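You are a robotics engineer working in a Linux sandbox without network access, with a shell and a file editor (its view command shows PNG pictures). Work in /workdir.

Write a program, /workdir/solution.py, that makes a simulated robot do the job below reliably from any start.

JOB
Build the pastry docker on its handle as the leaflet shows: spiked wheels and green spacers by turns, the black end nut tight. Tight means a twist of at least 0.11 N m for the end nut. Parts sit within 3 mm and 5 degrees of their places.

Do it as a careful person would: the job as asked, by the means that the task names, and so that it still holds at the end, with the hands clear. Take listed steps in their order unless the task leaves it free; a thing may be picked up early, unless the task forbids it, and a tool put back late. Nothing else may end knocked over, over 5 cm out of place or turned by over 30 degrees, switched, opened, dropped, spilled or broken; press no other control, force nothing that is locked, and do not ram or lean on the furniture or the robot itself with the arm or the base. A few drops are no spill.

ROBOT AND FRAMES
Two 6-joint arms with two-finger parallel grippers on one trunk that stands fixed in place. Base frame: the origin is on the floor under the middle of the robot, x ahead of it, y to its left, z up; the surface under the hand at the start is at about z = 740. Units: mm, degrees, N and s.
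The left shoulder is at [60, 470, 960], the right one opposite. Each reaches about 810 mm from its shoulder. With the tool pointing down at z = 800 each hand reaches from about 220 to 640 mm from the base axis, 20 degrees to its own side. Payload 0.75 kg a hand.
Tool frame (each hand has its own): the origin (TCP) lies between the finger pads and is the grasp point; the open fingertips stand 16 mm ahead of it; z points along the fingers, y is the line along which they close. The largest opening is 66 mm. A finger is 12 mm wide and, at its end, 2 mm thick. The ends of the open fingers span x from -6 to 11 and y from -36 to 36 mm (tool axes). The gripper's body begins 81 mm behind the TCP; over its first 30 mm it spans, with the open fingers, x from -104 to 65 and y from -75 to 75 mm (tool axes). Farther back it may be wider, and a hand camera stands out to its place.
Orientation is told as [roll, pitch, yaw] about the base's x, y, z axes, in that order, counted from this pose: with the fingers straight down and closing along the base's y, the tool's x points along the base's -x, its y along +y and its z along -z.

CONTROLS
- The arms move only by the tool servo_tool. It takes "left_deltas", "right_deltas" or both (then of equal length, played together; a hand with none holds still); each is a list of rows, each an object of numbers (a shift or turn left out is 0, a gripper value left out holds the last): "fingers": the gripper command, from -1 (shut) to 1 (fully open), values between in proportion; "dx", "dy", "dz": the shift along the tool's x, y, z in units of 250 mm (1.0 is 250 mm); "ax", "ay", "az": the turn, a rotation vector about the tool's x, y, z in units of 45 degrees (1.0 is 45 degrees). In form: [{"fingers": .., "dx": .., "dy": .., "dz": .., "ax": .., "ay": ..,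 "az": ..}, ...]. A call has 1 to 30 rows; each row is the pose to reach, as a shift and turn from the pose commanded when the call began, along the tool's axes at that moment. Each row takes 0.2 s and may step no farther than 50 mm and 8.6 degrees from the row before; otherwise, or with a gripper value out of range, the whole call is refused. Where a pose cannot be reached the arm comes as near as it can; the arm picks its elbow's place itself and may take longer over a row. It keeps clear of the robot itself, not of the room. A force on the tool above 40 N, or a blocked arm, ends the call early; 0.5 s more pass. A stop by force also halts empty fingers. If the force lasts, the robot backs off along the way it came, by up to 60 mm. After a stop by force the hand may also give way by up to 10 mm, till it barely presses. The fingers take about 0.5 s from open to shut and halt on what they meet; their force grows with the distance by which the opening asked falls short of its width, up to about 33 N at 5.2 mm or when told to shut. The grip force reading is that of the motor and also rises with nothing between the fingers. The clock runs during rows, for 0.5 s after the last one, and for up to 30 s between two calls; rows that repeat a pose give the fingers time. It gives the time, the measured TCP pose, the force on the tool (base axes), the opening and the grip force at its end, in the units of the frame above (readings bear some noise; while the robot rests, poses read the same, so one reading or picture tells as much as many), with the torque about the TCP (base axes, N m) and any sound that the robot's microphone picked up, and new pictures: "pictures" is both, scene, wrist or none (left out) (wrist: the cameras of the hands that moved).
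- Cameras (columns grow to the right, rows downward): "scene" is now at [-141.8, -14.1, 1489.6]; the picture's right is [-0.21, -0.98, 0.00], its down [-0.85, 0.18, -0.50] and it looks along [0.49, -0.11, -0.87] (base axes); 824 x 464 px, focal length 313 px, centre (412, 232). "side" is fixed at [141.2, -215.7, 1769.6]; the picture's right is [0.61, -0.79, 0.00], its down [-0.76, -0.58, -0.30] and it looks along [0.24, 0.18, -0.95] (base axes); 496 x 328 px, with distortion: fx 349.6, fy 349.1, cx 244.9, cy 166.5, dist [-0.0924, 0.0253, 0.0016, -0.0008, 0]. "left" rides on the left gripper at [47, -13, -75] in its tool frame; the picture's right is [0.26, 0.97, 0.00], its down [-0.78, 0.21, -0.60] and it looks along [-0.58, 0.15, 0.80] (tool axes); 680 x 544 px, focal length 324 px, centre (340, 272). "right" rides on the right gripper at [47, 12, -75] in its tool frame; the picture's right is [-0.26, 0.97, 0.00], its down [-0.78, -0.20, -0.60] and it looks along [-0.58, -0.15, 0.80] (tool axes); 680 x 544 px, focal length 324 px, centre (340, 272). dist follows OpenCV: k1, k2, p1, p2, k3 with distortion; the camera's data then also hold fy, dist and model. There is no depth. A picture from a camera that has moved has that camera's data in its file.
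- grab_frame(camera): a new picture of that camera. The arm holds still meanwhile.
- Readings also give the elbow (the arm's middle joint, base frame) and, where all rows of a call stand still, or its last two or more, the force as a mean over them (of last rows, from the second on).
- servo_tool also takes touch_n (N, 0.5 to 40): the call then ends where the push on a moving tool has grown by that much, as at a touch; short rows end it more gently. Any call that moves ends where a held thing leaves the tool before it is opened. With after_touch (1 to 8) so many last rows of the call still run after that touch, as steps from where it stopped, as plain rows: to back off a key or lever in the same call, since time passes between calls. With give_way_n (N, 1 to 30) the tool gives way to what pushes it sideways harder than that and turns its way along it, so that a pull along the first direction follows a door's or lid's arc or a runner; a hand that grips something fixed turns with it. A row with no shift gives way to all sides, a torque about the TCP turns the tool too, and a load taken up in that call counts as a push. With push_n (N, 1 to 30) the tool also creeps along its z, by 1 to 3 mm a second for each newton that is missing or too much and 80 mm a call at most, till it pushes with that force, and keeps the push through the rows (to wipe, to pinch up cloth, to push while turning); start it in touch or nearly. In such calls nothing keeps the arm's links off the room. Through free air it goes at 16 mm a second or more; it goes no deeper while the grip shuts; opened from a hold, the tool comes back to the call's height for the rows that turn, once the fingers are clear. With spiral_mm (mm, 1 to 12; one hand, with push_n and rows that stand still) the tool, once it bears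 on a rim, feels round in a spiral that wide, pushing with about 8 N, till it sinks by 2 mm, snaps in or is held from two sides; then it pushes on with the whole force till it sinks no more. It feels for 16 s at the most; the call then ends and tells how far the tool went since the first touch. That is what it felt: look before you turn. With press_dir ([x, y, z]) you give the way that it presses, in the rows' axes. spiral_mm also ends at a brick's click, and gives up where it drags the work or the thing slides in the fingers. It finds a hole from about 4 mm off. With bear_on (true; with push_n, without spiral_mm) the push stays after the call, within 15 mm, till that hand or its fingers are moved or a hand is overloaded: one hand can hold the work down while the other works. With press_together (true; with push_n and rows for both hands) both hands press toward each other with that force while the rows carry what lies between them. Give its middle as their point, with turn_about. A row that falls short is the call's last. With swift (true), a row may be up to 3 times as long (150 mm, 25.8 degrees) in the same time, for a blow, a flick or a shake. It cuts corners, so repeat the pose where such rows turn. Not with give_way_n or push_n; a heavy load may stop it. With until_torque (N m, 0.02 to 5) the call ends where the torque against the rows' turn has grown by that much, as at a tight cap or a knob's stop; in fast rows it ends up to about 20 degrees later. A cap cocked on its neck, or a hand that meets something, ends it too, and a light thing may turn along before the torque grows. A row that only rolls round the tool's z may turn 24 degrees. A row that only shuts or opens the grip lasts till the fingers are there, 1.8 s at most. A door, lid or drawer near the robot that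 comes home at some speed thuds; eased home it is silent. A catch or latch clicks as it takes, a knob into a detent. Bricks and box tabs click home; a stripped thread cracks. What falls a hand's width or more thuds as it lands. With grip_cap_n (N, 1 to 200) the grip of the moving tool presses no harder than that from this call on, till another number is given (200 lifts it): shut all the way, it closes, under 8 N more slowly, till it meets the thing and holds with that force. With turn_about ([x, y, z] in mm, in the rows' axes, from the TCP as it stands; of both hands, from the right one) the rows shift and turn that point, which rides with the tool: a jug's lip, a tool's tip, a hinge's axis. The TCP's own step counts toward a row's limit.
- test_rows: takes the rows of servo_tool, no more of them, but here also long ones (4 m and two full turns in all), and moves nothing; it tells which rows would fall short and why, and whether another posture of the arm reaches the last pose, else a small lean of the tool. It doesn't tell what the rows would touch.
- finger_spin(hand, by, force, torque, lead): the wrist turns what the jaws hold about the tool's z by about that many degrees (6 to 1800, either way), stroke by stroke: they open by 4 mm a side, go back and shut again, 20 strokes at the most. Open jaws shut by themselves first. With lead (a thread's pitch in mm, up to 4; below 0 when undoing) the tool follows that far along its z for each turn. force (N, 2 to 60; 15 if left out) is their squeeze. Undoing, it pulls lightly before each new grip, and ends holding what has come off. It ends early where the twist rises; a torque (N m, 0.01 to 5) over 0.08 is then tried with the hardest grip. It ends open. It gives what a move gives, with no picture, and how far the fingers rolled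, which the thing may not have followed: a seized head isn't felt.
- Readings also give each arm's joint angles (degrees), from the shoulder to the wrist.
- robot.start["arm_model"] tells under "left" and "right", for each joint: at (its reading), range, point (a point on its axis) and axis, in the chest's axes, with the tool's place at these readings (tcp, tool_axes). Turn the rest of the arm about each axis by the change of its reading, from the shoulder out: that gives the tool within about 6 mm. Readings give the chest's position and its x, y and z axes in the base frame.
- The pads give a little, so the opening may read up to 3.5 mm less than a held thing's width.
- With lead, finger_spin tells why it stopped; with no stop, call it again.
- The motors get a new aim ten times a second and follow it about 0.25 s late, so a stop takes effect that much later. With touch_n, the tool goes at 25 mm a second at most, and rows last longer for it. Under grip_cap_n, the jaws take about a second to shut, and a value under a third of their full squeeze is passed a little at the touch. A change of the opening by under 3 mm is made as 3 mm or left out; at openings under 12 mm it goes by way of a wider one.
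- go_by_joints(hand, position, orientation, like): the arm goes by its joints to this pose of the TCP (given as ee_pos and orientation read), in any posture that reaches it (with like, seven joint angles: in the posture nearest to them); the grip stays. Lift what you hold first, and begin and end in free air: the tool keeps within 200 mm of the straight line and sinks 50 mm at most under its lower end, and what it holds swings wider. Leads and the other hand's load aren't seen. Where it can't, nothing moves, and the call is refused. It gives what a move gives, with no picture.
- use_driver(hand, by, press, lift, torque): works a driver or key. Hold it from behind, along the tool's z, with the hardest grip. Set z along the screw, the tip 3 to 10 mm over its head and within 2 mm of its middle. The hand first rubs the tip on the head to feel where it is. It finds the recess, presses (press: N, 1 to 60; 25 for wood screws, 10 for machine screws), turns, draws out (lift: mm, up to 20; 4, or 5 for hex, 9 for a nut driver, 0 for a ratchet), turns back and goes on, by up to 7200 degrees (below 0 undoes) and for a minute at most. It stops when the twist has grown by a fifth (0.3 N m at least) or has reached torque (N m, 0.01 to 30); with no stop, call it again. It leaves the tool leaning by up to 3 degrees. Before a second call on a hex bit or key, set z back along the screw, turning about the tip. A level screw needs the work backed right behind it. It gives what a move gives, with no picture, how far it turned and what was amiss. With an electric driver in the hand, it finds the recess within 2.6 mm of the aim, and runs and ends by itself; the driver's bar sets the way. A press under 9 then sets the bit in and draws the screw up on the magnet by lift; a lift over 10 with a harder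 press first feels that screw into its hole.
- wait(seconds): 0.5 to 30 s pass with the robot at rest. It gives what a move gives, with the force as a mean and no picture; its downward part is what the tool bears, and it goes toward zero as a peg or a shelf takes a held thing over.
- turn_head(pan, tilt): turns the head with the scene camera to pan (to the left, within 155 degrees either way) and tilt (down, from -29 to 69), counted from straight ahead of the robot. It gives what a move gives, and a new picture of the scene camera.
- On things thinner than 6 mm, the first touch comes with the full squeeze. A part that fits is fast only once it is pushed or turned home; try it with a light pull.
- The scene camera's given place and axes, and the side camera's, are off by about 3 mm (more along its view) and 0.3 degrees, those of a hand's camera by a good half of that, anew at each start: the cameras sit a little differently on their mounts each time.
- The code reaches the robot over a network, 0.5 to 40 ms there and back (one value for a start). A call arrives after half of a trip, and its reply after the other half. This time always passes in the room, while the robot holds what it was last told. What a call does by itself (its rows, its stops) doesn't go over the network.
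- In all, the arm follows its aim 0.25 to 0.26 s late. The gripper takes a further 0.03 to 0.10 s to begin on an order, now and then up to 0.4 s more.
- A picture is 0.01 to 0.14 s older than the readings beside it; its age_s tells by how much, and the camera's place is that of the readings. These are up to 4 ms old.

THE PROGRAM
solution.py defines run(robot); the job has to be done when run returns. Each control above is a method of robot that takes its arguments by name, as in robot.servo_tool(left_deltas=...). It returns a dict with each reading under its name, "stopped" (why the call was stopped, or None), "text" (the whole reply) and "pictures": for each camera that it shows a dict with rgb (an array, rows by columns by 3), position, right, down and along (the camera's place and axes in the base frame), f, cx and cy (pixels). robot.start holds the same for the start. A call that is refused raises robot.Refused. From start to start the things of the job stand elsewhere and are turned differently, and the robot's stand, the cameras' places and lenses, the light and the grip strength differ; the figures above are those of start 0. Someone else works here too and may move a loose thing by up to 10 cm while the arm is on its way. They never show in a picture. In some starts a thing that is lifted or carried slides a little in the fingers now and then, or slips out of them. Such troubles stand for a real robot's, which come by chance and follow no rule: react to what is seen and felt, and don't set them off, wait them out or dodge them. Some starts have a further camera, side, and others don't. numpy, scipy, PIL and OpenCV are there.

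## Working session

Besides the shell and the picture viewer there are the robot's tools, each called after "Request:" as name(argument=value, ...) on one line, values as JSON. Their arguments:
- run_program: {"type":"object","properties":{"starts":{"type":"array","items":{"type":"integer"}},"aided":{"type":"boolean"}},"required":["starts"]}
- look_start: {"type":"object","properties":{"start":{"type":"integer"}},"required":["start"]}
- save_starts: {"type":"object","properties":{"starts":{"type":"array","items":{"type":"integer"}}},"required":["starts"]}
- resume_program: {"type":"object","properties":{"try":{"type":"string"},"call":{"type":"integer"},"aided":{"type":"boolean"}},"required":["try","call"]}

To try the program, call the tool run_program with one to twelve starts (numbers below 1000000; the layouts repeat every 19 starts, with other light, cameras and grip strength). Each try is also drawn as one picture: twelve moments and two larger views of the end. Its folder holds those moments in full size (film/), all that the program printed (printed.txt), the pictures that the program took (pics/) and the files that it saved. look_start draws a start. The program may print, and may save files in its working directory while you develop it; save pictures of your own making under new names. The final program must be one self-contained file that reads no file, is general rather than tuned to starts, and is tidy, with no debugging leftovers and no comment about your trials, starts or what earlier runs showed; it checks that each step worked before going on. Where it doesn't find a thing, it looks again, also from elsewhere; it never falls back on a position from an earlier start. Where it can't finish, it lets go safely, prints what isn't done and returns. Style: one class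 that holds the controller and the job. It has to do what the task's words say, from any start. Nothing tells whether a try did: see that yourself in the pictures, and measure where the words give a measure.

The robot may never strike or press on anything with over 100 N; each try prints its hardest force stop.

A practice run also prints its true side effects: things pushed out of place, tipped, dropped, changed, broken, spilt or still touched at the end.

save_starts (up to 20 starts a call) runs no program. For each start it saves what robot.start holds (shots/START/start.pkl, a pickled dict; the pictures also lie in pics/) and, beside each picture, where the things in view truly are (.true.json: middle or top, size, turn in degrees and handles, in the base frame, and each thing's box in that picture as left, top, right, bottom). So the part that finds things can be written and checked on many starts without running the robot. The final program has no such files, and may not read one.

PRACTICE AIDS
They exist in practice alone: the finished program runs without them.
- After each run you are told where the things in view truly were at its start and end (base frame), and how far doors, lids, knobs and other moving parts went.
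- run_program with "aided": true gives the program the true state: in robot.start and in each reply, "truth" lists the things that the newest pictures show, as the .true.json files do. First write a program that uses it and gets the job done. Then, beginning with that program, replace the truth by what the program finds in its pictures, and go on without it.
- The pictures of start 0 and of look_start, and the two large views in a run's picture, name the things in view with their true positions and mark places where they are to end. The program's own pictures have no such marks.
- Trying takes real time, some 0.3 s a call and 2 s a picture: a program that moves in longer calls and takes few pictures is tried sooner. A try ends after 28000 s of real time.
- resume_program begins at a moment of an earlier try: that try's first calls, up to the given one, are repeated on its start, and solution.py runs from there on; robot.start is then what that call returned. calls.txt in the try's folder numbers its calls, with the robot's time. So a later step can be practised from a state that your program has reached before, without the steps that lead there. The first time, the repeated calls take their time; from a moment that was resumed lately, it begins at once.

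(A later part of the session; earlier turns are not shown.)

```bash
cd /workdir && ls && ls runs | tail -5 && cat mk.sh && cat src/10_head.py src/20_kin.py
```

```text
dev
mk.sh
pics
runs
shots
solution.py
src
start0
truth.py
017_start3
018_start5
019_start5
020_start2
021_start5
#!/bin/sh
# mk.sh dev|final [extra file]
cd /workdir
cat src/[0-9]*.py > dev/core.py
if [ "$1" = final ]; then cp dev/core.py solution.py; else cat dev/core.py dev/wrap.py $2 > solution.py; fi
python3 -c "import ast;ast.parse(open('solution.py').read())" && wc -l solution.py
"""Builds the pastry docker: five wheels and four spacers by turns, then the end nut.

The hand cameras find the parts and the cradle by their outlines. Every picture also corrects an
estimate of how far the joints truly are from their readings, so all poses in the job are true
poses in one map. Lengths are in mm, angles in degrees, poses are 4 x 4 matrices.
"""
from types import SimpleNamespace as Record

import cv2
import numpy as np
from scipy import ndimage


# ---------------------------------------------------------------- geometry

def rotation(vector):
    return cv2.Rodrigues(np.radians(np.asarray(vector, float)))[0]


def rotation_vector(matrix):
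    return np.degrees(cv2.Rodrigues(np.ascontiguousarray(matrix[:3, :3]))[0].ravel())


def pose(place=(0, 0, 0), axes=np.eye(3)):
    result = np.eye(4)
    result[:3, :3], result[:3, 3] = axes, place
    return result


def inverse(frame):
    return pose(-frame[:3, :3].T @ frame[:3, 3], frame[:3, :3].T)


def carry(frame, points):
    return np.asarray(points, float) @ frame[:3, :3].T + frame[:3, 3]


def nudged(frame, shift=(0, 0, 0), turn=(0, 0, 0)):
    """The pose shifted and turned about its own origin, both along the outer axes."""
    return pose(frame[:3, 3] + shift, rotation(turn) @ frame[:3, :3])


def difference(frame, other):
    """The shift and turn that take the other pose to this one."""
    return np.r_[frame[:3, 3] - other[:3, 3], rotation_vector(frame[:3, :3] @ other[:3, :3].T)]


def tool_axes(yaw, pitch=0.0, roll=0.0):
    return (rotation((0, 0, yaw)) @ rotation((0, pitch, 0)) @ rotation((roll, 0, 0))
            @ np.diag([-1.0, 1.0, -1.0]))


def heading(vector):
    return np.degrees(np.arctan2(vector[1], vector[0]))


def lathe(profile, sides=32):
    """Corners of a body of revolution about z, from (radius, height) pairs."""
    angle = np.arange(sides) * 2 * np.pi / sides
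    return np.vstack([np.c_[r * np.cos(angle), r * np.sin(angle), np.full(sides, z)] for r, z in profile])


def box(xs, ys, zs):
    return np.array([(x, y, z) for x in xs for y in ys for z in zs], float)


def lying(points):
    """A body of revolution about z laid along x."""
    return points[:, [2, 0, 1]]


def gap_to_box(points, corners):
    outside = np.maximum(corners.min(axis=0) - points, points - corners.max(axis=0))
    return np.linalg.norm(np.maximum(outside, 0), axis=1).min()


def gap_to_post(points, radius, height):
    return np.hypot(np.maximum(np.hypot(points[:, 0], points[:, 1]) - radius, 0),
                    np.maximum(points[:, 2] - height, 0)).min()


# ---------------------------------------------------------------- the robot and the kit

TABLE = 740.0
HANDS = ("right", "left")
JOINTS = [0, 1, 3, 4, 5, 6]                 # the joints that move, among the seven that are read
# How far friction leaves each joint behind its command, turning back and forth, and per 100 mm of reach.
FRICTION = np.array([[-0.04, -1.6, -0.2, -0.28, -0.4, 0.0], [0.15, 0.59, 0.54, -0.08, 0.05, 0.22]])
FRICTION_BY_REACH = np.array([[0, -0.52, 0.2, 0, 0, 0], [0, -0.18, 0.14, 0, 0, 0]])
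REACH = 591.0                               # from the shoulder to the wrist
FULL_OPENING = 66.0
FINGERTIP = 16.0
TRAVEL_HEIGHT = 915.0                       # the fingertips pass over the axle
HOVER = 60.0                                # how far over a grasp the hand first looks
SURVEY = {"left": [(290, 190, 990, -10, 20), (400, 130, 950, -20, 0), (310, 60, 960, -25, 12)],
          "right": [(290, -340, 990, 0, 22), (420, -290, 960, 10, 0), (300, -150, 980, 0, 20)]}
SECOND_SURVEY = {"left": [(250, 120, 900, 10, 8), (440, 230, 920, 15, 0), (440, 30, 930, -40, -10)],
                 "right": [(260, -220, 900, 20, 8), (300, -420, 930, -25, 0), (450, -200, 930, 25, 0)]}
STROKE = 162.0                              # how far the wrist turns the nut, to either side
DECK = box((-300, 178), (-700, 700), (0, 835))
HAND = np.vstack([box(np.linspace(-28, 28, 4), np.linspace(-75, 75, 11), (-81, -112)),     # rail
                  box((40, 56), (-20, 0, 20), (-70,)), box((65,), (-20, 0, 20), (-86,)),   # camera
                  box((-104, -88, -72, -56), (-22, -7, 7, 22), (-96, -140)),               # housing
                  lathe([(35, -140), (35, -180), (35, -225)], 8)])                         # wrist

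# Outlines are unions of convex bodies. A part's origin is the middle of its underside.
SPIKE = lying(lathe([(2.9, 18.4), (1.0, 26.9)], 12)) + (0, 0, 5)
# To find a kind of part: the shade in which it stands out, how far off its rough place may be (blur), the
# shares of it that have to be shown and supported by edges, and how freely and how truly its tilt is fitted.
# To take it: the opening, its place along the pads (seat), and how far the hand may miss that (play).
KINDS = {
    "wheel": Record(radius=27.0, height=10.0, shade="bright", blur=3.0, shown=0.65, support=0.5,
                    lean=3.0, tilt_floor=0.7, opening=66.0, seat=4.3, play=1.8,
                    bodies=[lathe([(18.5, 0), (18.9, 0.4), (18.9, 9.6), (18.5, 10)], 48)]
                    + [SPIKE @ rotation((0, 0, 30 * k)).T for k in range(12)]),
    "spacer": Record(radius=9.5, height=10.0, shade="green", blur=7.0, shown=0.85, support=0.72,
                     lean=0.3, tilt_floor=6.0, opening=36.0, seat=4.3, play=1.8,
                     bodies=[lathe([(9.1, 0), (9.5, 0.4), (9.5, 9.6), (9.1, 10)])]),
    "nut": Record(radius=12.5, height=16.0, shade="dark", blur=11.0, shown=0.85, support=0.72,
                  lean=0.3, tilt_floor=6.0, opening=42.0, seat=0.5, play=0.9,
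                  bodies=[lathe([(12.25, 0), (12.25, 8.5), (11.8, 12.3), (7, 15.3), (1, 16)])]),
}
ORDER = ["wheel", "spacer"] * 4 + ["wheel", "nut"]
TWIST, TWIST_MARGIN, IDLE_TWIST = 0.11, 0.06, 0.06      # N m: tight, to spare, and the wrist's own friction
ATTEMPTS = 8

# The cradle's origin is on the table under the axle; its x runs along the handle.
COLLAR, SHOULDER, NUT_SEAT, AXLE_TIP = 34.0, 125.0, 126.0, 133.0
LOWEST_RELEASE = 41.0                       # lower than this, the fingers would meet the cradle
LEAFLET_FOOT, LEAFLET_LEAN = 215.0, 0.36    # the leaflet stands at least this far behind the axle
CRADLE = [box((-26, 191.3), (-32, 32), (0, 10)), box((96.5, 187), (-24.1, 24.1), (10, 80.8))]
HANDLE = [lying(lathe([(12, 72), (12, 177)], 16)) + (0, 0, 77), lying(lathe([(4, 43), (4, 75)], 8)) + (0, 0, 77),
          lathe([(4, 20), (4, 80)], 8) + (47, 0, 0), lathe([(4, 20), (4, AXLE_TIP)], 12)]


def drum(name):
    """The cylinder that a part just fits into."""
    return lathe([(KINDS[name].radius, 0), (KINDS[name].radius, KINDS[name].height)])


def finger_bodies(opening):
    """The two finger blades, then the two finger roots, in the tool frame."""
    blade = np.array([(9.4, -0.3, 16), (-0.4, -0.3, 16), (9.4, 1.6, 16), (-0.4, 1.6, 16), (19.5, 4.9, -38),
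                      (19.5, 27.7, -38), (-27, 7.1, -58), (-27, 25, -58)])
    root = box((-27, 24), (5.5, 30), (-43, -66))
    return [(body + (0, opening / 2, 0)) * (1, side, 1) for body in (blade, root) for side in (-1, 1)]


class Setback(Exception):
    """A step of the job did not work."""


class DockerBuilder:
    """The controller of both arms and the job that they do."""

    def __init__(self, robot):
        self.robot = robot
        self.arms = {hand: self.make_arm(hand) for hand in HANDS}
        self.note(robot.start)
        # The map: joint errors of both arms, the cradle's x, y and yaw, then x and y of each part.
        self.state, self.covariance = np.zeros(15), np.zeros((15, 15))
        self.cradle_found, self.state_at_axle, self.tip = False, None, np.zeros(3)
        self.parts, self.stack, self.doubts = [], [], []
        self.nut, self.twist = None, 0.0    # the nut's pose once it is on the axle, and the twist that it bore
        for arm in self.arms.values():
            arm.command = arm.motors
            self.start_estimate(arm)

    # ------------------------------------------------------------ kinematics

    def make_arm(self, hand):
        start = self.robot.start
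        model = start["arm_model"][hand]
        chest = pose(start["chest position"], np.array(start["chest axes"]).T)
        axes = np.array(model["axis"])[JOINTS] @ chest[:3, :3].T
        left, _, right = np.linalg.svd(np.array(model["tool_axes"]).T)
        arm = Record(hand=hand, side=1 if hand == "left" else -1, zero=np.array(model["at"])[JOINTS],
                     limits=np.array(model["range"])[JOINTS], points=carry(chest, model["point"])[JOINTS],
                     axes=axes / np.linalg.norm(axes, axis=1)[:, None], home=chest @ pose(model["tcp"], left @ right),
                     errors=slice(6 * HANDS.index(hand), 6 * HANDS.index(hand) + 6),
                     trim=np.zeros(6), held=None, fingers=1.0)
        arm.shoulder = arm.points[1]
        arm.wrist = carry(inverse(arm.home), arm.points[4])
        arm.given_mount = inverse(self.read_pose(start, hand)) @ self.camera_pose(start["pictures"][hand])
        arm.mount = arm.given_mount
        return arm

    @staticmethod
    def read_pose(reply, hand):
        roll, pitch, yaw = reply[hand + "_orientation"]
        return pose(reply[hand + "_ee_pos"], tool_axes(yaw, pitch, roll))

    @staticmethod
    def camera_pose(picture):
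        left, _, right = np.linalg.svd(np.array([picture["right"], picture["down"], picture["along"]]).T)
        return pose(picture["position"], left @ right)

    @staticmethod
    def forward(arm, joints, about=None):
        """The tool's pose and, per degree of each joint, the motion of a point that rides on it."""
        frame, axes, points = np.eye(4), np.zeros((6, 3)), np.zeros((6, 3))
        for k, angle in enumerate(joints - arm.zero):
            axes[k], points[k] = frame[:3, :3] @ arm.axes[k], carry(frame, arm.points[k])
            turn = rotation(arm.axes[k] * angle)
            frame = frame @ pose(arm.points[k] - turn @ arm.points[k], turn)
        tool = frame @ arm.home
        lever = (tool[:3, 3] if about is None else about) - points
        return tool, np.vstack([np.radians(np.cross(axes, lever)).T, axes.T])

    def solve(self, arm, goal, seed):
        """The joint angles near the seed that give a pose, or None."""
        joints = np.array(seed, float)
        for _ in range(40):
            tool, jacobian = self.forward(arm, joints)
            miss = difference(goal, tool)
            if np.abs(miss).max() < 0.01:
                return joints
            step = np.linalg.solve(jacobian.T @ jacobian + 1e-5 * np.eye(6), jacobian.T @ miss)
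            joints += step / max(1.0, np.abs(step[:5]).max() / 15, abs(step[5]) / 45)
            joints[2] = max(joints[2], 14.0)
        return None

    def motors_for(self, arm, goal):
        """The motor angles that put the tool at a true pose, or None where that is out of easy reach."""
        wrist = carry(goal, arm.wrist) - arm.shoulder
        if not 170 < np.linalg.norm(wrist) < REACH:
            return None
        swing = -arm.side * heading(wrist)
        joints = self.solve(arm, goal, (swing, 30, 70, 0, 80, swing + arm.side * heading(-goal[:3, 0])))
        if joints is None:
            return None
        joints[5] = (joints[5] + 180) % 360 - 180
        motors = joints - self.state[arm.errors]
        inside = (motors > arm.limits[:, 0] + 4) & (motors < arm.limits[:, 1] - 4)
        return motors if inside.all() and abs(motors[3]) < 80 and motors[4] > 20 else None

    def tool(self, arm, motors=None):
        """The tool's true pose."""
        return self.forward(arm, (arm.motors if motors is None else motors) + self.state[arm.errors])[0]

    # ------------------------------------------------------------ motion

    def note(self, reply):
        self.reply = reply
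        for hand, arm in self.arms.items():
            rough = np.array(reply[hand + "_joint angles"], float)[JOINTS]
            exact = self.solve(arm, self.read_pose(reply, hand), rough)
            arm.motors = rough if exact is None else exact
            arm.opening, arm.squeeze = reply[hand + "_opening"], reply[hand + "_grasp_force"]
            arm.force = np.array(reply[hand + "_wrist_force"], float)
            arm.twist = reply[hand + "_wrist_torque"][2]
        return reply

    def lead(self, arm, motors, way):
        """By how much the command has to be ahead of each joint to move it one way (1, -1) or leave it (0)."""
        reach = np.linalg.norm((carry(self.forward(arm, motors)[0], arm.wrist) - arm.shoulder)[:2])
        back, forth = FRICTION + FRICTION_BY_REACH * (reach - 450) / 100
        return (forth + back + way * (forth - back)) / 2 + arm.trim

    def play(self, arm, rows, command, **options):
        """Plays rows that end at a command. Tells whether a stop that was asked for ended them."""
        rows = [dict(row, fingers=float(arm.fingers)) for row in rows]
        stopped = self.note(self.robot.servo_tool(**{arm.hand + "_deltas": rows}, **options))["stopped"]
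        arm.command = arm.motors if stopped else command
        if arm.held and arm.opening < 2 * KINDS[arm.held.kind].radius - 9:
            name, arm.held = arm.held.kind, None
            raise Setback(f"the {name} slipped out of the {arm.hand} hand")
        if stopped and not options:
            raise Setback(f"the {arm.hand} arm was stopped")
        return bool(stopped)

    def send(self, arm, commands):
        """Commands a list of motor angles, one row each where a row may be that long."""
        steps, last = [], arm.command
        for command in commands:
            gap = difference(self.forward(arm, command)[0], self.forward(arm, last)[0])
            count = int(max(np.linalg.norm(gap[:3]) / 46, np.linalg.norm(gap[3:]) / 8.1)) + 1
            steps += list(np.linspace(last, command, count + 1)[1:])
            last = command
        for first in range(0, len(steps), 30):
            origin, rows = inverse(self.forward(arm, arm.command)[0]), []
            for command in steps[first:first + 30]:
                step = origin @ self.forward(arm, command)[0]
                numbers = np.r_[step[:3, 3] / 250, rotation_vector(step) / 45]
                rows.append(dict(zip(("dx", "dy", "dz", "ax", "ay", "az"), numbers.tolist())))
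            self.play(arm, rows, command)

    def follow(self, arm, path, settle=0):
        """Drives the motors through a list of angles, leading every joint by its friction."""
        reached, way, commands = arm.motors, np.zeros(6), []
        for goal in path:
            turning = np.abs(goal - reached) > 0.05
            way, reached = np.where(turning, np.sign(goal - reached), way), np.where(turning, goal, reached)
            commands.append(reached + self.lead(arm, reached, way))
        self.send(arm, commands + commands[-1:] * settle)
        arm.trim = np.clip(arm.trim + 0.4 * np.clip(reached - arm.motors, -0.6, 0.6), -1, 1)

    def line(self, arm, motors, goal, pace):
        """Motor angles along a straight line to a true pose, a pace apart."""
        start, errors = self.tool(arm, motors), self.state[arm.errors]
        gap = difference(goal, start)
        count = int(max(np.linalg.norm(gap[:3]) / pace, np.linalg.norm(gap[3:]) / 6)) + 1
        path = []
        for k in range(1, count + 1):
            joints = self.solve(arm, nudged(start, gap[:3] * k / count, gap[3:] * k / count), motors + errors)
            if joints is None:
                raise Setback(f"the {arm.hand} arm cannot reach that far")
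            motors = joints - errors
            path.append(motors)
        return path

    def sweep(self, arm, motors, goal, pace):
        """Motor angles along an even turn of all joints, a pace apart."""
        gap = difference(self.tool(arm, goal), self.tool(arm, motors))
        turn = max(np.linalg.norm(gap[3:]), np.abs(goal - motors).max())
        count = int(max(np.linalg.norm(gap[:3]) / pace, turn / 7)) + 1
        return [motors + (goal - motors) * k / count for k in range(1, count + 1)]

    def slide(self, arm, goal, pace=15.0, settle=0):
        self.follow(arm, self.line(arm, arm.motors, goal, pace), settle)

    def place_exactly(self, arm, goal, within, tries=6):
        """Corrects the tool until it is within (sideways, vertical) mm of the goal."""
        for attempt in range(tries + 1):
            miss = difference(goal, self.tool(arm))
            if np.hypot(*miss[:2]) < within[0] and abs(miss[2]) < within[1] and np.abs(miss[3:]).max() < 1.2:
                return True
            if attempt < tries:
                self.slide(arm, goal, 10.0)
        return False

    def dip(self, arm, depth):
        """The motor angles that lower the tool by the shoulder alone, which keeps it truest sideways."""
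        jacobian = self.forward(arm, arm.motors + self.state[arm.errors])[1]
        return arm.motors - np.eye(6)[1] * depth / jacobian[2, 1]

    def roll(self, arm, angle, pace, **options):
        """Turns the tool about its own z until the last joint is at an angle."""
        turn = angle - arm.command[5]
        count = min(int(abs(turn) / pace) + 1, 30)
        goal = self.forward(arm, arm.command)[0] @ pose(axes=rotation((0, 0, turn)))
        command = self.solve(arm, goal, np.r_[arm.command[:5], angle])
        return self.play(arm, [{"az": turn * k / count / 45} for k in range(1, count + 1)], command, **options)

    def set_fingers(self, arm, opening):
        arm.fingers = 2 * opening / FULL_OPENING - 1
        self.play(arm, [{}], arm.command)
```

```bash
cd /workdir && cat src/30_vision.py
```

```text
    # ------------------------------------------------------------ outlines in a picture

    def make_view(self, arm, picture):
        rgb = np.asarray(picture["rgb"], np.float32)
        motors = self.solve(arm, self.camera_pose(picture) @ inverse(arm.given_mount), arm.motors)
        grey = rgb.mean(axis=2)
        view = Record(rgb=rgb, focal=picture["f"], centre=np.array([picture["cx"], picture["cy"]]),
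                      motors=arm.motors if motors is None else motors,
                      shades={"bright": grey, "dark": -grey, "not_blue": -rgb[..., 2], "any": rgb,
                              "green": rgb[..., 1] - 1.25 * rgb[..., 0] + 120})
        self.aim_view(arm, view)
        return view

    def aim_view(self, arm, view):
        view.tool = self.tool(arm, view.motors)
        view.camera = view.tool @ arm.mount

    @staticmethod
    def project(view, points):
        local = (points - view.camera[:3, 3]) @ view.camera[:3, :3]
        depth = np.maximum(local[..., 2], 1.0)
        return view.centre + view.focal * local[..., :2] / depth[..., None], depth

    def cover(self, view, bodies, margin=0):
        """The mask of the pixels that convex bodies hide."""
        mask = np.zeros(view.rgb.shape[:2], np.uint8)
        for body in bodies:
            pixels, depth = self.project(view, body)
            if (depth > 1).sum() > 2:
                hull = cv2.convexHull(np.round((pixels[depth > 1] - 0.5) * 16).astype(np.int32))
                cv2.fillConvexPoly(mask, hull, 1, shift=4)
        if margin:
            mask = cv2.dilate(mask, cv2.getStructuringElement(cv2.MORPH_ELLIPSE, (2 * margin + 1,) * 2))
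        return mask > 0

    @staticmethod
    def visible(pixels, hidden):
        """Which pixels lie well inside the picture and are not hidden."""
        pixels = np.floor(pixels).astype(int)
        inside = ((pixels >= 5) & (pixels < np.array(hidden.shape[::-1]) - 5)).all(axis=1)
        inside[inside] = ~hidden[pixels[inside, 1], pixels[inside, 0]]
        return inside

    def outline(self, view, bodies, hidden):
        """Points on the visible outer edge of convex bodies, with their pixels and outward normals."""
        points, normals = [np.zeros((0, 3))], [np.zeros((0, 2))]
        for body in bodies:
            pixels, depth = self.project(view, body)
            if depth.min() < 5:
                continue
            first = cv2.convexHull(pixels.astype(np.float32), returnPoints=False)[:, 0]
            second = np.roll(first, -1)
            side = pixels[second] - pixels[first]
            length = np.linalg.norm(side, axis=1) + 1e-9
            ends = np.cumsum(length)
            along = np.arange(0.5, ends[-1], np.clip(ends[-1] / 250, 1.5, 4))
            k = np.searchsorted(ends, along)
            share = 1 - (ends[k] - along) / length[k]
            share = share * depth[first[k]] / (share * depth[first[k]] + (1 - share) * depth[second[k]])
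            points.append(body[first[k]] + (body[second[k]] - body[first[k]]) * share[:, None])
            normals.append(side[k, ::-1] * (1, -1) / length[k, None])
        points, normals = np.vstack(points), np.vstack(normals)
        pixels = self.project(view, points)[0]
        keep = self.visible(pixels + 2 * normals, hidden | self.cover(view, bodies))
        return points[keep], pixels[keep], normals[keep]

    @staticmethod
    def edge_strength(shade, places, normals):
        """By how much, and by what share, a shade falls along normals; of a colour, how it changes."""
        inner, outer = (cv2.remap(shade, (places - 0.5 + way * normals).astype(np.float32), None, cv2.INTER_LINEAR,
                                  borderMode=cv2.BORDER_REPLICATE) for way in (-1, 1))
        fall, level = inner - outer, np.maximum(np.abs(inner), np.abs(outer)) + 10
        if shade.ndim == 3:
            fall, level = np.sqrt(np.mean(fall ** 2, axis=2)), level.mean(axis=2)
        return fall, fall / level

    def find_edges(self, shade, pixels, normals, reach):
        """Along each normal, where the strongest edge lies, and its contrast."""
        steps, rows = np.arange(-reach - 0.5, reach + 0.6, 0.5), np.arange(len(pixels))
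        fall, contrast = self.edge_strength(shade, pixels[:, None] + normals[:, None] * steps[:, None], normals[:, None])
        best = 1 + (fall * (1 - 0.3 * (steps / steps[-1]) ** 2))[:, 1:-1].argmax(axis=1)
        before, peak, after = fall[rows, best - 1], fall[rows, best], fall[rows, best + 1]
        fine = np.clip(0.5 * (before - after) / np.minimum(before - 2 * peak + after, -1e-6), -1, 1)
        return steps[best] + 0.5 * fine, np.where(peak >= 0.9 * np.maximum(before, after), contrast[rows, best], 0)

    def edge_score(self, view, bodies, shifts, shade, hidden):
        """For each of many shifts of some bodies, the share of their outline that has an edge under it."""
        points, _, normals = self.outline(view, bodies, hidden)
        if not len(points):
            return np.zeros(len(shifts))
        places = self.project(view, points + shifts[:, None])[0]
        contrast = np.maximum(self.edge_strength(view.shades[shade], places, normals)[1], 0)
        return np.mean(contrast ** 2 / (contrast ** 2 + 0.1 ** 2), axis=1)

    def fit(self, view, bodies, guess, shade, hidden, spread, reaches=(5, 3, 2, 2)):
        """Moves a model from a guessed pose until its outline lies on the picture's edges.

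        The result holds the pose, the share of the outline that has an edge under it, and what the
        edges alone say about a further shift and turn (information and pull)."""
        frame, swell = guess, 0.0
        prior = np.diag(1 / np.r_[spread, 0.3] ** 2)
        for reach in reaches:
            points, pixels, normals = self.outline(view, [carry(frame, body) for body in bodies], hidden)
            if len(points) < 15:
                return None
            offset, contrast = self.find_edges(view.shades[shade], pixels, normals, reach)
            depth = self.project(view, points)[1]
            slope = np.c_[normals, -((pixels - view.centre) * normals).sum(axis=1) / view.focal]
            slope = slope * (view.focal / depth)[:, None] @ view.camera[:3, :3].T
            jacobian = np.c_[slope, np.radians(np.cross(points - frame[:3, 3], slope)), np.ones(len(points))]
            drift, step = np.r_[difference(frame, guess), swell], np.zeros(7)
            for scale in (reach, 0.5 * reach, 0.3 * reach):
                miss = offset - swell - jacobian @ step
                weight = (contrast > 0.05) / (1 + (miss / scale) ** 2) ** 2 / (0.09 * max(1.0, len(points) / 40))
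                information = jacobian.T @ (jacobian * weight[:, None])
                step = np.linalg.solve(information + prior, jacobian.T @ (weight * (offset - swell)) - prior @ drift)
            miss = offset - swell - jacobian @ step
            frame, swell = nudged(frame, step[:3], step[3:6]), swell + step[6]
        pull = jacobian.T @ (weight * miss)
        share = information[:6, 6] / (information[6, 6] + prior[6, 6])
        support = np.mean((np.abs(miss) < 0.7 + 0.2 * view.focal / depth) & (contrast > 0.05))
        return Record(pose=frame, count=len(points), support=support,
                      information=information[:6, :6] - np.outer(share, information[6, :6]),
                      pull=pull[:6] - share * (pull[6] - prior[6, 6] * swell))

    def best_fit(self, view, kind, guesses, shifts, shade, hidden, spread):
        """Shifts guessed poses of a part over the picture and fits from the most promising places."""
        starts = []
        for guess in guesses:
            score = self.edge_score(view, [carry(guess, body) for body in kind.bodies], shifts, shade, hidden)
            for _ in range(2):
                shift = shifts[score.argmax()]
                starts.append((score.max(), nudged(guess, shift)))
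                apart = self.project(view, guess[:3, 3] + shifts)[0] - self.project(view, guess[:3, 3] + shift)[0]
                score = score * (np.linalg.norm(apart, axis=1) > 2.5)
        fits = [self.fit(view, kind.bodies, start, shade, hidden, spread, (4, 3, 3, 2, 2))
                for _, start in sorted(starts, key=lambda start: -start[0])[:3]]
        return max(filter(None, fits), key=lambda found: found.support, default=None)

    def calibrate_camera(self, arm, picture):
        """Finds where the camera truly sits on the hand from the outline of the open fingertips."""
        view = self.make_view(arm, picture)
        view.camera = arm.given_mount
        blades = finger_bodies(arm.opening)[:2]
        tips = self.cover(view, [box((-16, 20), (-60, 60), (-15, 22))])
        found = self.fit(view, blades, np.eye(4), "dark", ~tips, (2, 2, 2, 0.1, 0.1, 0.1), (14, 9, 5, 3, 2, 2))
        if found and found.support > 0.6:
            arm.mount = inverse(found.pose) @ arm.given_mount
            return True
        return False

    # ------------------------------------------------------------ finding things

    def hand_cover(self, arm, view, with_part=True):
        bodies = [carry(view.tool, body) for body in finger_bodies(arm.opening)]
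        if arm.held and with_part:
            bodies.append(carry(view.tool @ arm.held.grip, drum(arm.held.kind)))
        return self.cover(view, bodies, 4)

    def stack_top(self):
        return COLLAR + sum(KINDS[name].height for name in self.stack)

    def handle_bodies(self):
        """The handle and what is on its axle, in the cradle's frame."""
        bodies, height = list(HANDLE), COLLAR
        for name in self.stack:
            bodies.append(drum(name) + (0, 0, height))
            height += KINDS[name].height
        return bodies

    def cradle_cover(self, view, bodies, margin):
        return self.cover(view, [carry(self.cradle(), body) for body in bodies if self.cradle_found], margin)

    def table_image(self, view, hidden):
        """The picture as seen from straight above, 1 mm a pixel, with a mask of what is seen well."""
        x, y = np.meshgrid(np.arange(140.0, 760), np.arange(-580.0, 400), indexing="ij")
        points = np.stack([x, y, np.full_like(x, TABLE + 6)], axis=-1)
        pixels, depth = self.project(view, points)
        pixels = (pixels - 0.5).astype(np.float32)
        rgb = cv2.remap(cv2.GaussianBlur(view.rgb, (0, 0), 0.6), pixels, None, cv2.INTER_LINEAR)
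        ray = points - view.camera[:3, 3]
        steep = -ray[..., 2] / np.linalg.norm(ray, axis=-1)
        seen = (cv2.remap((~hidden).astype(np.uint8), pixels, None, cv2.INTER_NEAREST) > 0)
        seen &= (depth > 1) & (steep > 0.5) & (view.focal * steep / depth > 0.45)
        if seen.any():
            grey = rgb.mean(axis=2)
            plain = seen & (grey >= np.median(grey[seen]))
            rgb = rgb / np.maximum(np.median(rgb[plain] / (grey[plain, None] + 1), axis=0), 0.3)
        return Record(rgb=rgb.astype(np.float32), seen=seen, points=points)

    def spot_parts(self, table):
        """Rough (kind, place, yaw) of whatever looks like a wheel, a spacer or the nut."""
        x, y = np.meshgrid(np.arange(-27.0, 28), np.arange(-27.0, 28), indexing="ij")
        radius, angle = np.hypot(x, y), np.arctan2(y, x)

        def mean(image, low, high, wave=1.0):
            ring = (radius >= low) & (radius <= high)
            return cv2.filter2D(image, -1, (ring * wave / ring.sum()).astype(np.float32))

        seen, grey = table.seen.astype(np.float32), table.rgb.mean(axis=2) + 1
        detail = (grey / cv2.GaussianBlur(grey, (0, 0), 3) - 1) * seen
        spikes = mean(detail, 20, 25.5, np.cos(12 * angle)) + 1j * mean(detail, 20, 25.5, np.sin(12 * angle))
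        green = (table.rgb[..., 1] - table.rgb[..., [0, 2]].max(axis=2)) / (table.rgb[..., 1] + 15) * seen
        tint = np.ptp(table.rgb, axis=2) / (grey + 20)
        around = mean(grey * seen, 17, 21) / np.maximum(mean(seen, 17, 21), 0.1)
        scores = {
            "wheel": np.abs(spikes) / np.sqrt(np.abs(mean(detail ** 2, 20, 25.5)) + 4e-4) / 0.3,
            "spacer": (mean(green, 4, 9) - 1.5 * np.abs(mean(green, 15, 19))) / 0.09,
            "nut": (1 - mean(grey, 0, 11) / (around + 1) - mean(tint, 0, 11)) / 0.3,
        }
        spots = []
        for name, score in scores.items():
            score = score * (mean(seen, 0, KINDS[name].radius) > KINDS[name].shown)
            peaks = np.argwhere((score > 1) & (score == ndimage.maximum_filter(score, 31)))
            for i, j in sorted(peaks, key=lambda peak: -score[tuple(peak)])[:10]:
                spots.append((name, table.points[i, j] - (0, 0, 6), np.degrees(np.angle(spikes[i, j])) / 12))
        return spots

    def spot_cradle(self, view, hidden):
        """The rough x, y and yaw of the brown cradle, or None."""
        red, blue = view.rgb[..., 0], view.rgb[..., 2]
        warmth = (red - blue) / (red + blue + 20)
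        brown = np.clip((warmth - np.median(warmth[~hidden])) / 0.12, 0, 1).astype(np.float32)
        brown = cv2.GaussianBlur(np.where(hidden, np.float32(0.5), brown), (0, 0), 2)
        inside = np.vstack([box(range(-18, 90, 12), (-24, 24), (10,)), box(range(104, 185, 16), (-17, 17), (80,))])
        outside = np.vstack([box(range(-18, 90, 12), (-42, 42), (5,)), box((-37,), range(-24, 25, 8), (5,))])
        places = box(np.arange(200, 560, 4), np.arange(-380, 60, 4), (TABLE,))
        best = (0.6, None)
        for yaw in range(-30, 31, 3):
            score = 0
            for points, sign in ((inside, 1), (outside, -1)):
                pixels = self.project(view, places[:, None] + points @ rotation((0, 0, yaw)).T)[0]
                score = score + sign * cv2.remap(brown, pixels.astype(np.float32), None, cv2.INTER_LINEAR,
                                                 borderValue=0.5).mean(axis=1)
            if score.max() > best[0]:
                best = (score.max(), np.r_[places[score.argmax(), :2], yaw])
        return best[1]

    # ------------------------------------------------------------ the map

    def start_estimate(self, arm):
        """Joint errors turn the hand by some degrees, but shift it by little."""
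        shift = self.forward(arm, arm.motors, about=carry(self.tool(arm), (0, 0, -60)))[1][:3]
        information = np.diag(1 / np.array([1.0, 2.5, 3, 3, 3.5, 3.5]) ** 2) + shift.T @ shift / 7 ** 2
        self.covariance[arm.errors, arm.errors] = np.linalg.inv(information)
        arm.last_look = arm.motors
        arm.calibrated = self.calibrate_camera(arm, self.robot.start["pictures"][arm.hand])

    def cradle(self):
        return pose((*self.state[12:14], TABLE), rotation((0, 0, self.state[14])))

    def place_of(self, part):
        return np.r_[self.state[part.slots], TABLE]

    def loosen(self, slots, values, spread):
        """Starts the estimate of a thing's place afresh."""
        self.state[slots] = values
        self.covariance[slots, :] = self.covariance[:, slots] = 0
        self.covariance[slots, slots] = spread ** 2

    def add_part(self, name, place, yaw=0.0):
        size = len(self.state)
        self.state, self.covariance = np.r_[self.state, 0, 0], np.pad(self.covariance, (0, 2))
        part = Record(slots=[size, size + 1], kind=name, yaw=yaw, seen=0, eye=None, solid=False)
        self.loosen(part.slots, place[:2], 60.0)
        self.parts.append(part)
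        return part

    def drop_part(self, part):
        self.parts = [other for other in self.parts if other is not part]

    def update_map(self, arm, view, sightings):
        """The map as corrected by fitted poses, each given as (slots, fit, least error in 6 axes).

        A sighting without slots only says that its thing lies on the table. The result also tells
        how badly each sighting disagrees with the corrected map, and where it then lies."""
        self.aim_view(arm, view)
        seen = [inverse(view.tool) @ found.pose for _, found, _ in sightings]
        prior, state = self.state.copy(), self.state.copy()
        for _ in range(4):
            information, pull, misfits, poses = np.zeros_like(self.covariance), np.zeros_like(state), [], []
            joints = view.motors + state[arm.errors]
            for (slots, found, floor), local in zip(sightings, seen):
                measured = self.forward(arm, joints)[0] @ local
                x, y, yaw = np.r_[state[slots], np.r_[measured[:2, 3], heading(measured[:3, 0])][len(slots):]]
                miss = difference(pose((x, y, TABLE), rotation((0, 0, yaw))), measured)
                jacobian = np.zeros((6, len(state)))
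                jacobian[:, arm.errors] = -self.forward(arm, joints, about=measured[:3, 3])[1]
                jacobian[[0, 1, 5][:len(slots)], slots] = 1
                floor = np.array(floor, float)
                floor[[0, 1, 5][len(slots):]] = 1e3
                soften = np.linalg.inv(np.eye(6) + found.information * np.square(floor))
                weight = soften @ found.information
                force = soften @ found.pull - weight @ miss
                information += jacobian.T @ weight @ jacobian
                pull += jacobian.T @ force
                misfits.append(force @ np.linalg.solve(weight + 1e-3 * np.eye(6), force))
                poses.append(measured)
            covariance = np.linalg.solve(np.eye(len(state)) + self.covariance @ information, self.covariance)
            state = prior + covariance @ (pull + information @ (state - prior))
        return Record(state=state, covariance=(covariance + covariance.T) / 2, misfits=misfits, poses=poses)

    def adopt(self, arm, view, update):
        self.state, self.covariance = update.state, update.covariance
        self.aim_view(arm, view)

    def fit_part(self, view, name, place, yaw, hidden):
        """The fitted outline of a part that lies near a rough place, or None where there is none."""
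        kind, ray = KINDS[name], place - view.camera[:3, 3]
        distance = np.linalg.norm(ray)
        steps = np.arange(-kind.blur, kind.blur + 0.1, distance / 250)
        shifts = np.vstack([box(steps, steps, (0,)) + ray * share for share in (-0.04, 0, 0.04)])
        found = self.best_fit(view, kind, [pose(place, rotation((0, 0, yaw)))], shifts, kind.shade, hidden,
                              (0.04 * distance,) * 3 + (kind.lean, kind.lean, 5))
        if not found or found.support < kind.support or abs(found.pose[2, 3] - TABLE) > 0.1 * distance:
            return None
        shown = self.visible(self.project(view, carry(found.pose, drum(name)))[0], hidden)
        return found if shown.mean() > kind.shown else None

    def find_parts(self, arm, view, table, hidden):
        """The parts whose outlines fit the picture and that lie on one table with each other."""
        finds = []
        for name, place, yaw in self.spot_parts(table):
            found = self.fit_part(view, name, place, yaw, hidden)
            if found:
                floor = 0.2 + np.linalg.norm(place - view.camera[:3, 3]) / 700
                finds.append(Record(kind=name, fit=found, floor=(floor,) * 3 + (KINDS[name].tilt_floor,) * 3))
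        while finds:
            level = self.update_map(arm, view, [([], find.fit, find.floor) for find in finds])
            if max(level.misfits) < 16:
                eye = (self.forward(arm, view.motors + level.state[arm.errors])[0] @ arm.mount)[:3, 3]
                for find, frame in zip(finds, level.poses):
                    ray = frame[:3, 3] - eye
                    find.place = (eye + ray * (TABLE - eye[2]) / ray[2])[:2]
                break
            del finds[int(np.argmax(level.misfits))]
        return finds

    def match(self, finds):
        """Gives each find its part in the map, allowing for one small common shift, or a new part."""
        known, best = list(self.parts), (0.0, {})
        gaps = {(i, j): self.place_of(part)[:2] - find.place for i, find in enumerate(finds)
                for j, part in enumerate(known) if part.kind == find.kind}
        for shift in gaps.values():
            pairs = {}
            for i, j in sorted(gaps, key=lambda pair: np.linalg.norm(gaps[pair] - shift)):
                near = np.linalg.norm(gaps[i, j] - shift) < KINDS[finds[i].kind].radius + 8
                if near and i not in pairs and j not in pairs.values():
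                    pairs[i] = j
            score = len(pairs) - (np.linalg.norm(shift) / 30) ** 2
            best = max(best, (score, pairs), key=lambda option: option[0])
        for i, find in enumerate(finds):
            find.part = known[best[1][i]] if i in best[1] else self.add_part(find.kind, find.place)

    @staticmethod
    def count_sighting(part, view, yaw):
        """Unlike a drawing on the leaflet, a solid part is at one place from two points of view."""
        part.yaw, part.seen = yaw, part.seen + 1
        part.eye = view.camera[:3, 3] if part.eye is None else part.eye
        part.solid |= np.linalg.norm(view.camera[:3, 3] - part.eye) > 70

    def see_parts(self, arm, view, hidden):
        """Finds the loose parts in a picture, matches them to the map and corrects it."""
        table = self.table_image(view, hidden)
        finds = self.find_parts(arm, view, table, hidden)
        self.match(finds)
        while finds:
            update = self.update_map(arm, view, [(find.part.slots, find.fit, find.floor) for find in finds])
            worst = finds[int(np.argmax(update.misfits))]
            if max(update.misfits) < 25:
                self.adopt(arm, view, update)
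                for find, frame in zip(finds, update.poses):
                    self.count_sighting(find.part, view, heading(frame[:3, 0]))
                break
            if worst.part.seen:
                worst.part.seen, worst.part.eye = 0, None
                self.loosen(worst.part.slots, worst.place, 60.0)
            else:
                finds = [find for find in finds if find is not worst]
                self.drop_part(worst.part)
        clear = cv2.erode(table.seen.astype(np.uint8), np.ones((61, 61), np.uint8), borderValue=0)
        for part in self.parts:
            i, j = np.round(self.place_of(part) - table.points[0, 0])[:2].astype(int)
            in_view = 0 <= i < clear.shape[0] and 0 <= j < clear.shape[1] and clear[i, j]
            if in_view and not any(find.part is part for find in finds):
                part.seen = min(part.seen, 2) - 1
                if part.seen <= 0:
                    self.drop_part(part)
        return [find.part for find in finds]

    def see_cradle(self, arm, view, hidden):
        """Fits the cradle's outline and corrects the map by it. Tells whether that worked."""
        slots = [12, 13, 14]
        if not self.cradle_found:
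            rough = self.spot_cradle(view, hidden)
            if rough is None:
                return False
            self.loosen(slots, rough, 60.0)
        hidden = hidden | self.cover(view, [carry(self.cradle(), body) for body in self.handle_bodies()], 3)
        found = self.fit(view, CRADLE, self.cradle(), "not_blue", hidden, (6, 6, 6, 1.5, 1.5, 3), (12, 8, 5, 3, 2, 2))
        if not found or found.support < 0.65 or found.count < 50:
            return False
        update = self.update_map(arm, view, [(slots, found, (0.2, 0.2, 0.3, 0.1, 0.1, 0.1))])
        if update.misfits[0] > 40:
            return False
        self.adopt(arm, view, update)
        self.cradle_found = True
        return True

    def see_tip(self, arm, view):
        """Finds the axle's tip, which has some play, from above: an even disc inside the shaft's shoulder."""
        face, shoulder, inside = (carry(self.cradle(), lathe(profile)) for profile in (
            [(2.0, AXLE_TIP)], [(3.95, SHOULDER)], [(0.7, AXLE_TIP), (1.4, AXLE_TIP)]))
        shifts = box(np.arange(-9, 9.1, 0.2), np.arange(-9, 9.1, 0.2), (0,))
        nothing = np.zeros(view.rgb.shape[:2], bool)
        pixels = self.project(view, inside[::4] + shifts[:, None])[0] - 0.5
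        grey = cv2.remap(view.shades["bright"], pixels.astype(np.float32), None, cv2.INTER_LINEAR)
        even = 1 / (1 + (grey.std(axis=1) / (grey.mean(axis=1) + 10) / 0.08) ** 2)
        disc = np.maximum(*(self.edge_score(view, [face], shifts, shade, nothing) for shade in ("bright", "dark")))
        score = even * (disc + self.edge_score(view, [shoulder], shifts, "any", nothing)) / 2
        self.tip_score = score.max(), score[np.linalg.norm(shifts - shifts[score.argmax()], axis=1) > 1.2].max()
        if score.max() > 0.35:
            self.tip = shifts[score.argmax()]
        return score.max() > 0.35

    def see_between_fingers(self, arm, view, name, guess):
        """The pose of a part that is between the fingers, where it may have slid from a guessed pose, or None."""
        kind, hidden, axes = KINDS[name], self.hand_cover(arm, view, with_part=False), view.tool[:3, :3]
        across = np.arange(-0.8, 0.9, 0.4) if arm.held else np.arange(-4, 4.1, 0.5)
        shifts = box(np.arange(-6, 6.1, 0.4), across, (-2, 0, 2, 4)) @ axes.T
        turns = box((0,), (-9, 0, 9), (-3, 0, 3)) @ axes.T if name == "wheel" else [(0, 0, 0)]
        found = self.best_fit(view, kind, [nudged(guess, turn=turn) for turn in turns], shifts, "any", hidden,
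                              (1.5, 1.5, 1.5, kind.lean, kind.lean, 3))
        self.held_score = found and found.support
        return found.pose if found and found.support > 0.6 else None

    def see_held(self, arm, view):
        """Measures how the held part sits in the fingers. Tells whether that worked."""
        seen = self.see_between_fingers(arm, view, arm.held.kind, view.tool @ arm.held.grip)
        if seen is not None:
            arm.held.grip = inverse(view.tool) @ seen
        return seen is not None

    def sample(self, view, points):
        pixels = self.project(view, points)[0][None] - 0.5
        return cv2.remap(view.rgb, pixels.astype(np.float32), None, cv2.INTER_LINEAR)[0]

    def see_on_stack(self, arm, view, name):
        """Whether the colours round the axle show a part of a kind on top of the stack."""
        top = self.on_axle(self.stack_top() + KINDS[name].height)
        red, green, blue = self.sample(view, top + lathe([(6.8, 0), (8, 0)])).T
        greenish = np.mean(green - np.maximum(red, blue) > 0.06 * green)
        red, green, blue = self.sample(view, top + lathe([(12, 0), (16, 0)])).T
        pale = np.mean(red - blue < 0.2 * (red + blue))
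        self.stack_score = greenish, pale
        return greenish > 0.35 if name == "spacer" else greenish < 0.1 and pale > 0.6

    def came_along(self, arm, before, after):
        """Whether the top wheel moved with the hand between two pictures, rather than staying behind."""
        points = self.on_axle(self.stack_top() - 3) + lathe([(r, 0) for r in np.arange(16, 29, 0.5)], 240)
        for view in (before, after):
            points = points[self.visible(self.project(view, points)[0], self.hand_cover(arm, view))]
        seen = self.sample(before, points).ravel()
        carried = carry(after.tool @ inverse(before.tool), points)
        along, behind = (np.corrcoef(seen, self.sample(after, places).ravel())[0, 1] for places in (carried, points))
        self.along_score = along, behind
        return along > behind

    def snap(self, arm):
        return self.make_view(arm, self.robot.grab_frame(camera=arm.hand)["pictures"][arm.hand])

    def look(self, arm):
        """Takes a picture with a hand's camera and brings the map up to date with it."""
        view = self.snap(arm)
        travel = np.abs(view.motors - arm.last_look)
        drift = np.full(len(self.state), 0.5 ** 2)
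        drift[:15] = 0
        drift[arm.errors] = 0.03 ** 2 + (0.02 * np.minimum(travel, 40)) ** 2 + (0.01 * np.linalg.norm(travel[:5])) ** 2
        self.covariance += np.diag(drift)
        arm.last_look = view.motors
        hand = self.hand_cover(arm, view)
        view.parts = self.see_parts(arm, view, hand | self.cradle_cover(view, CRADLE + self.handle_bodies(), 2))
        view.shows_cradle = not arm.held and self.see_cradle(arm, view, hand)
        return view
```

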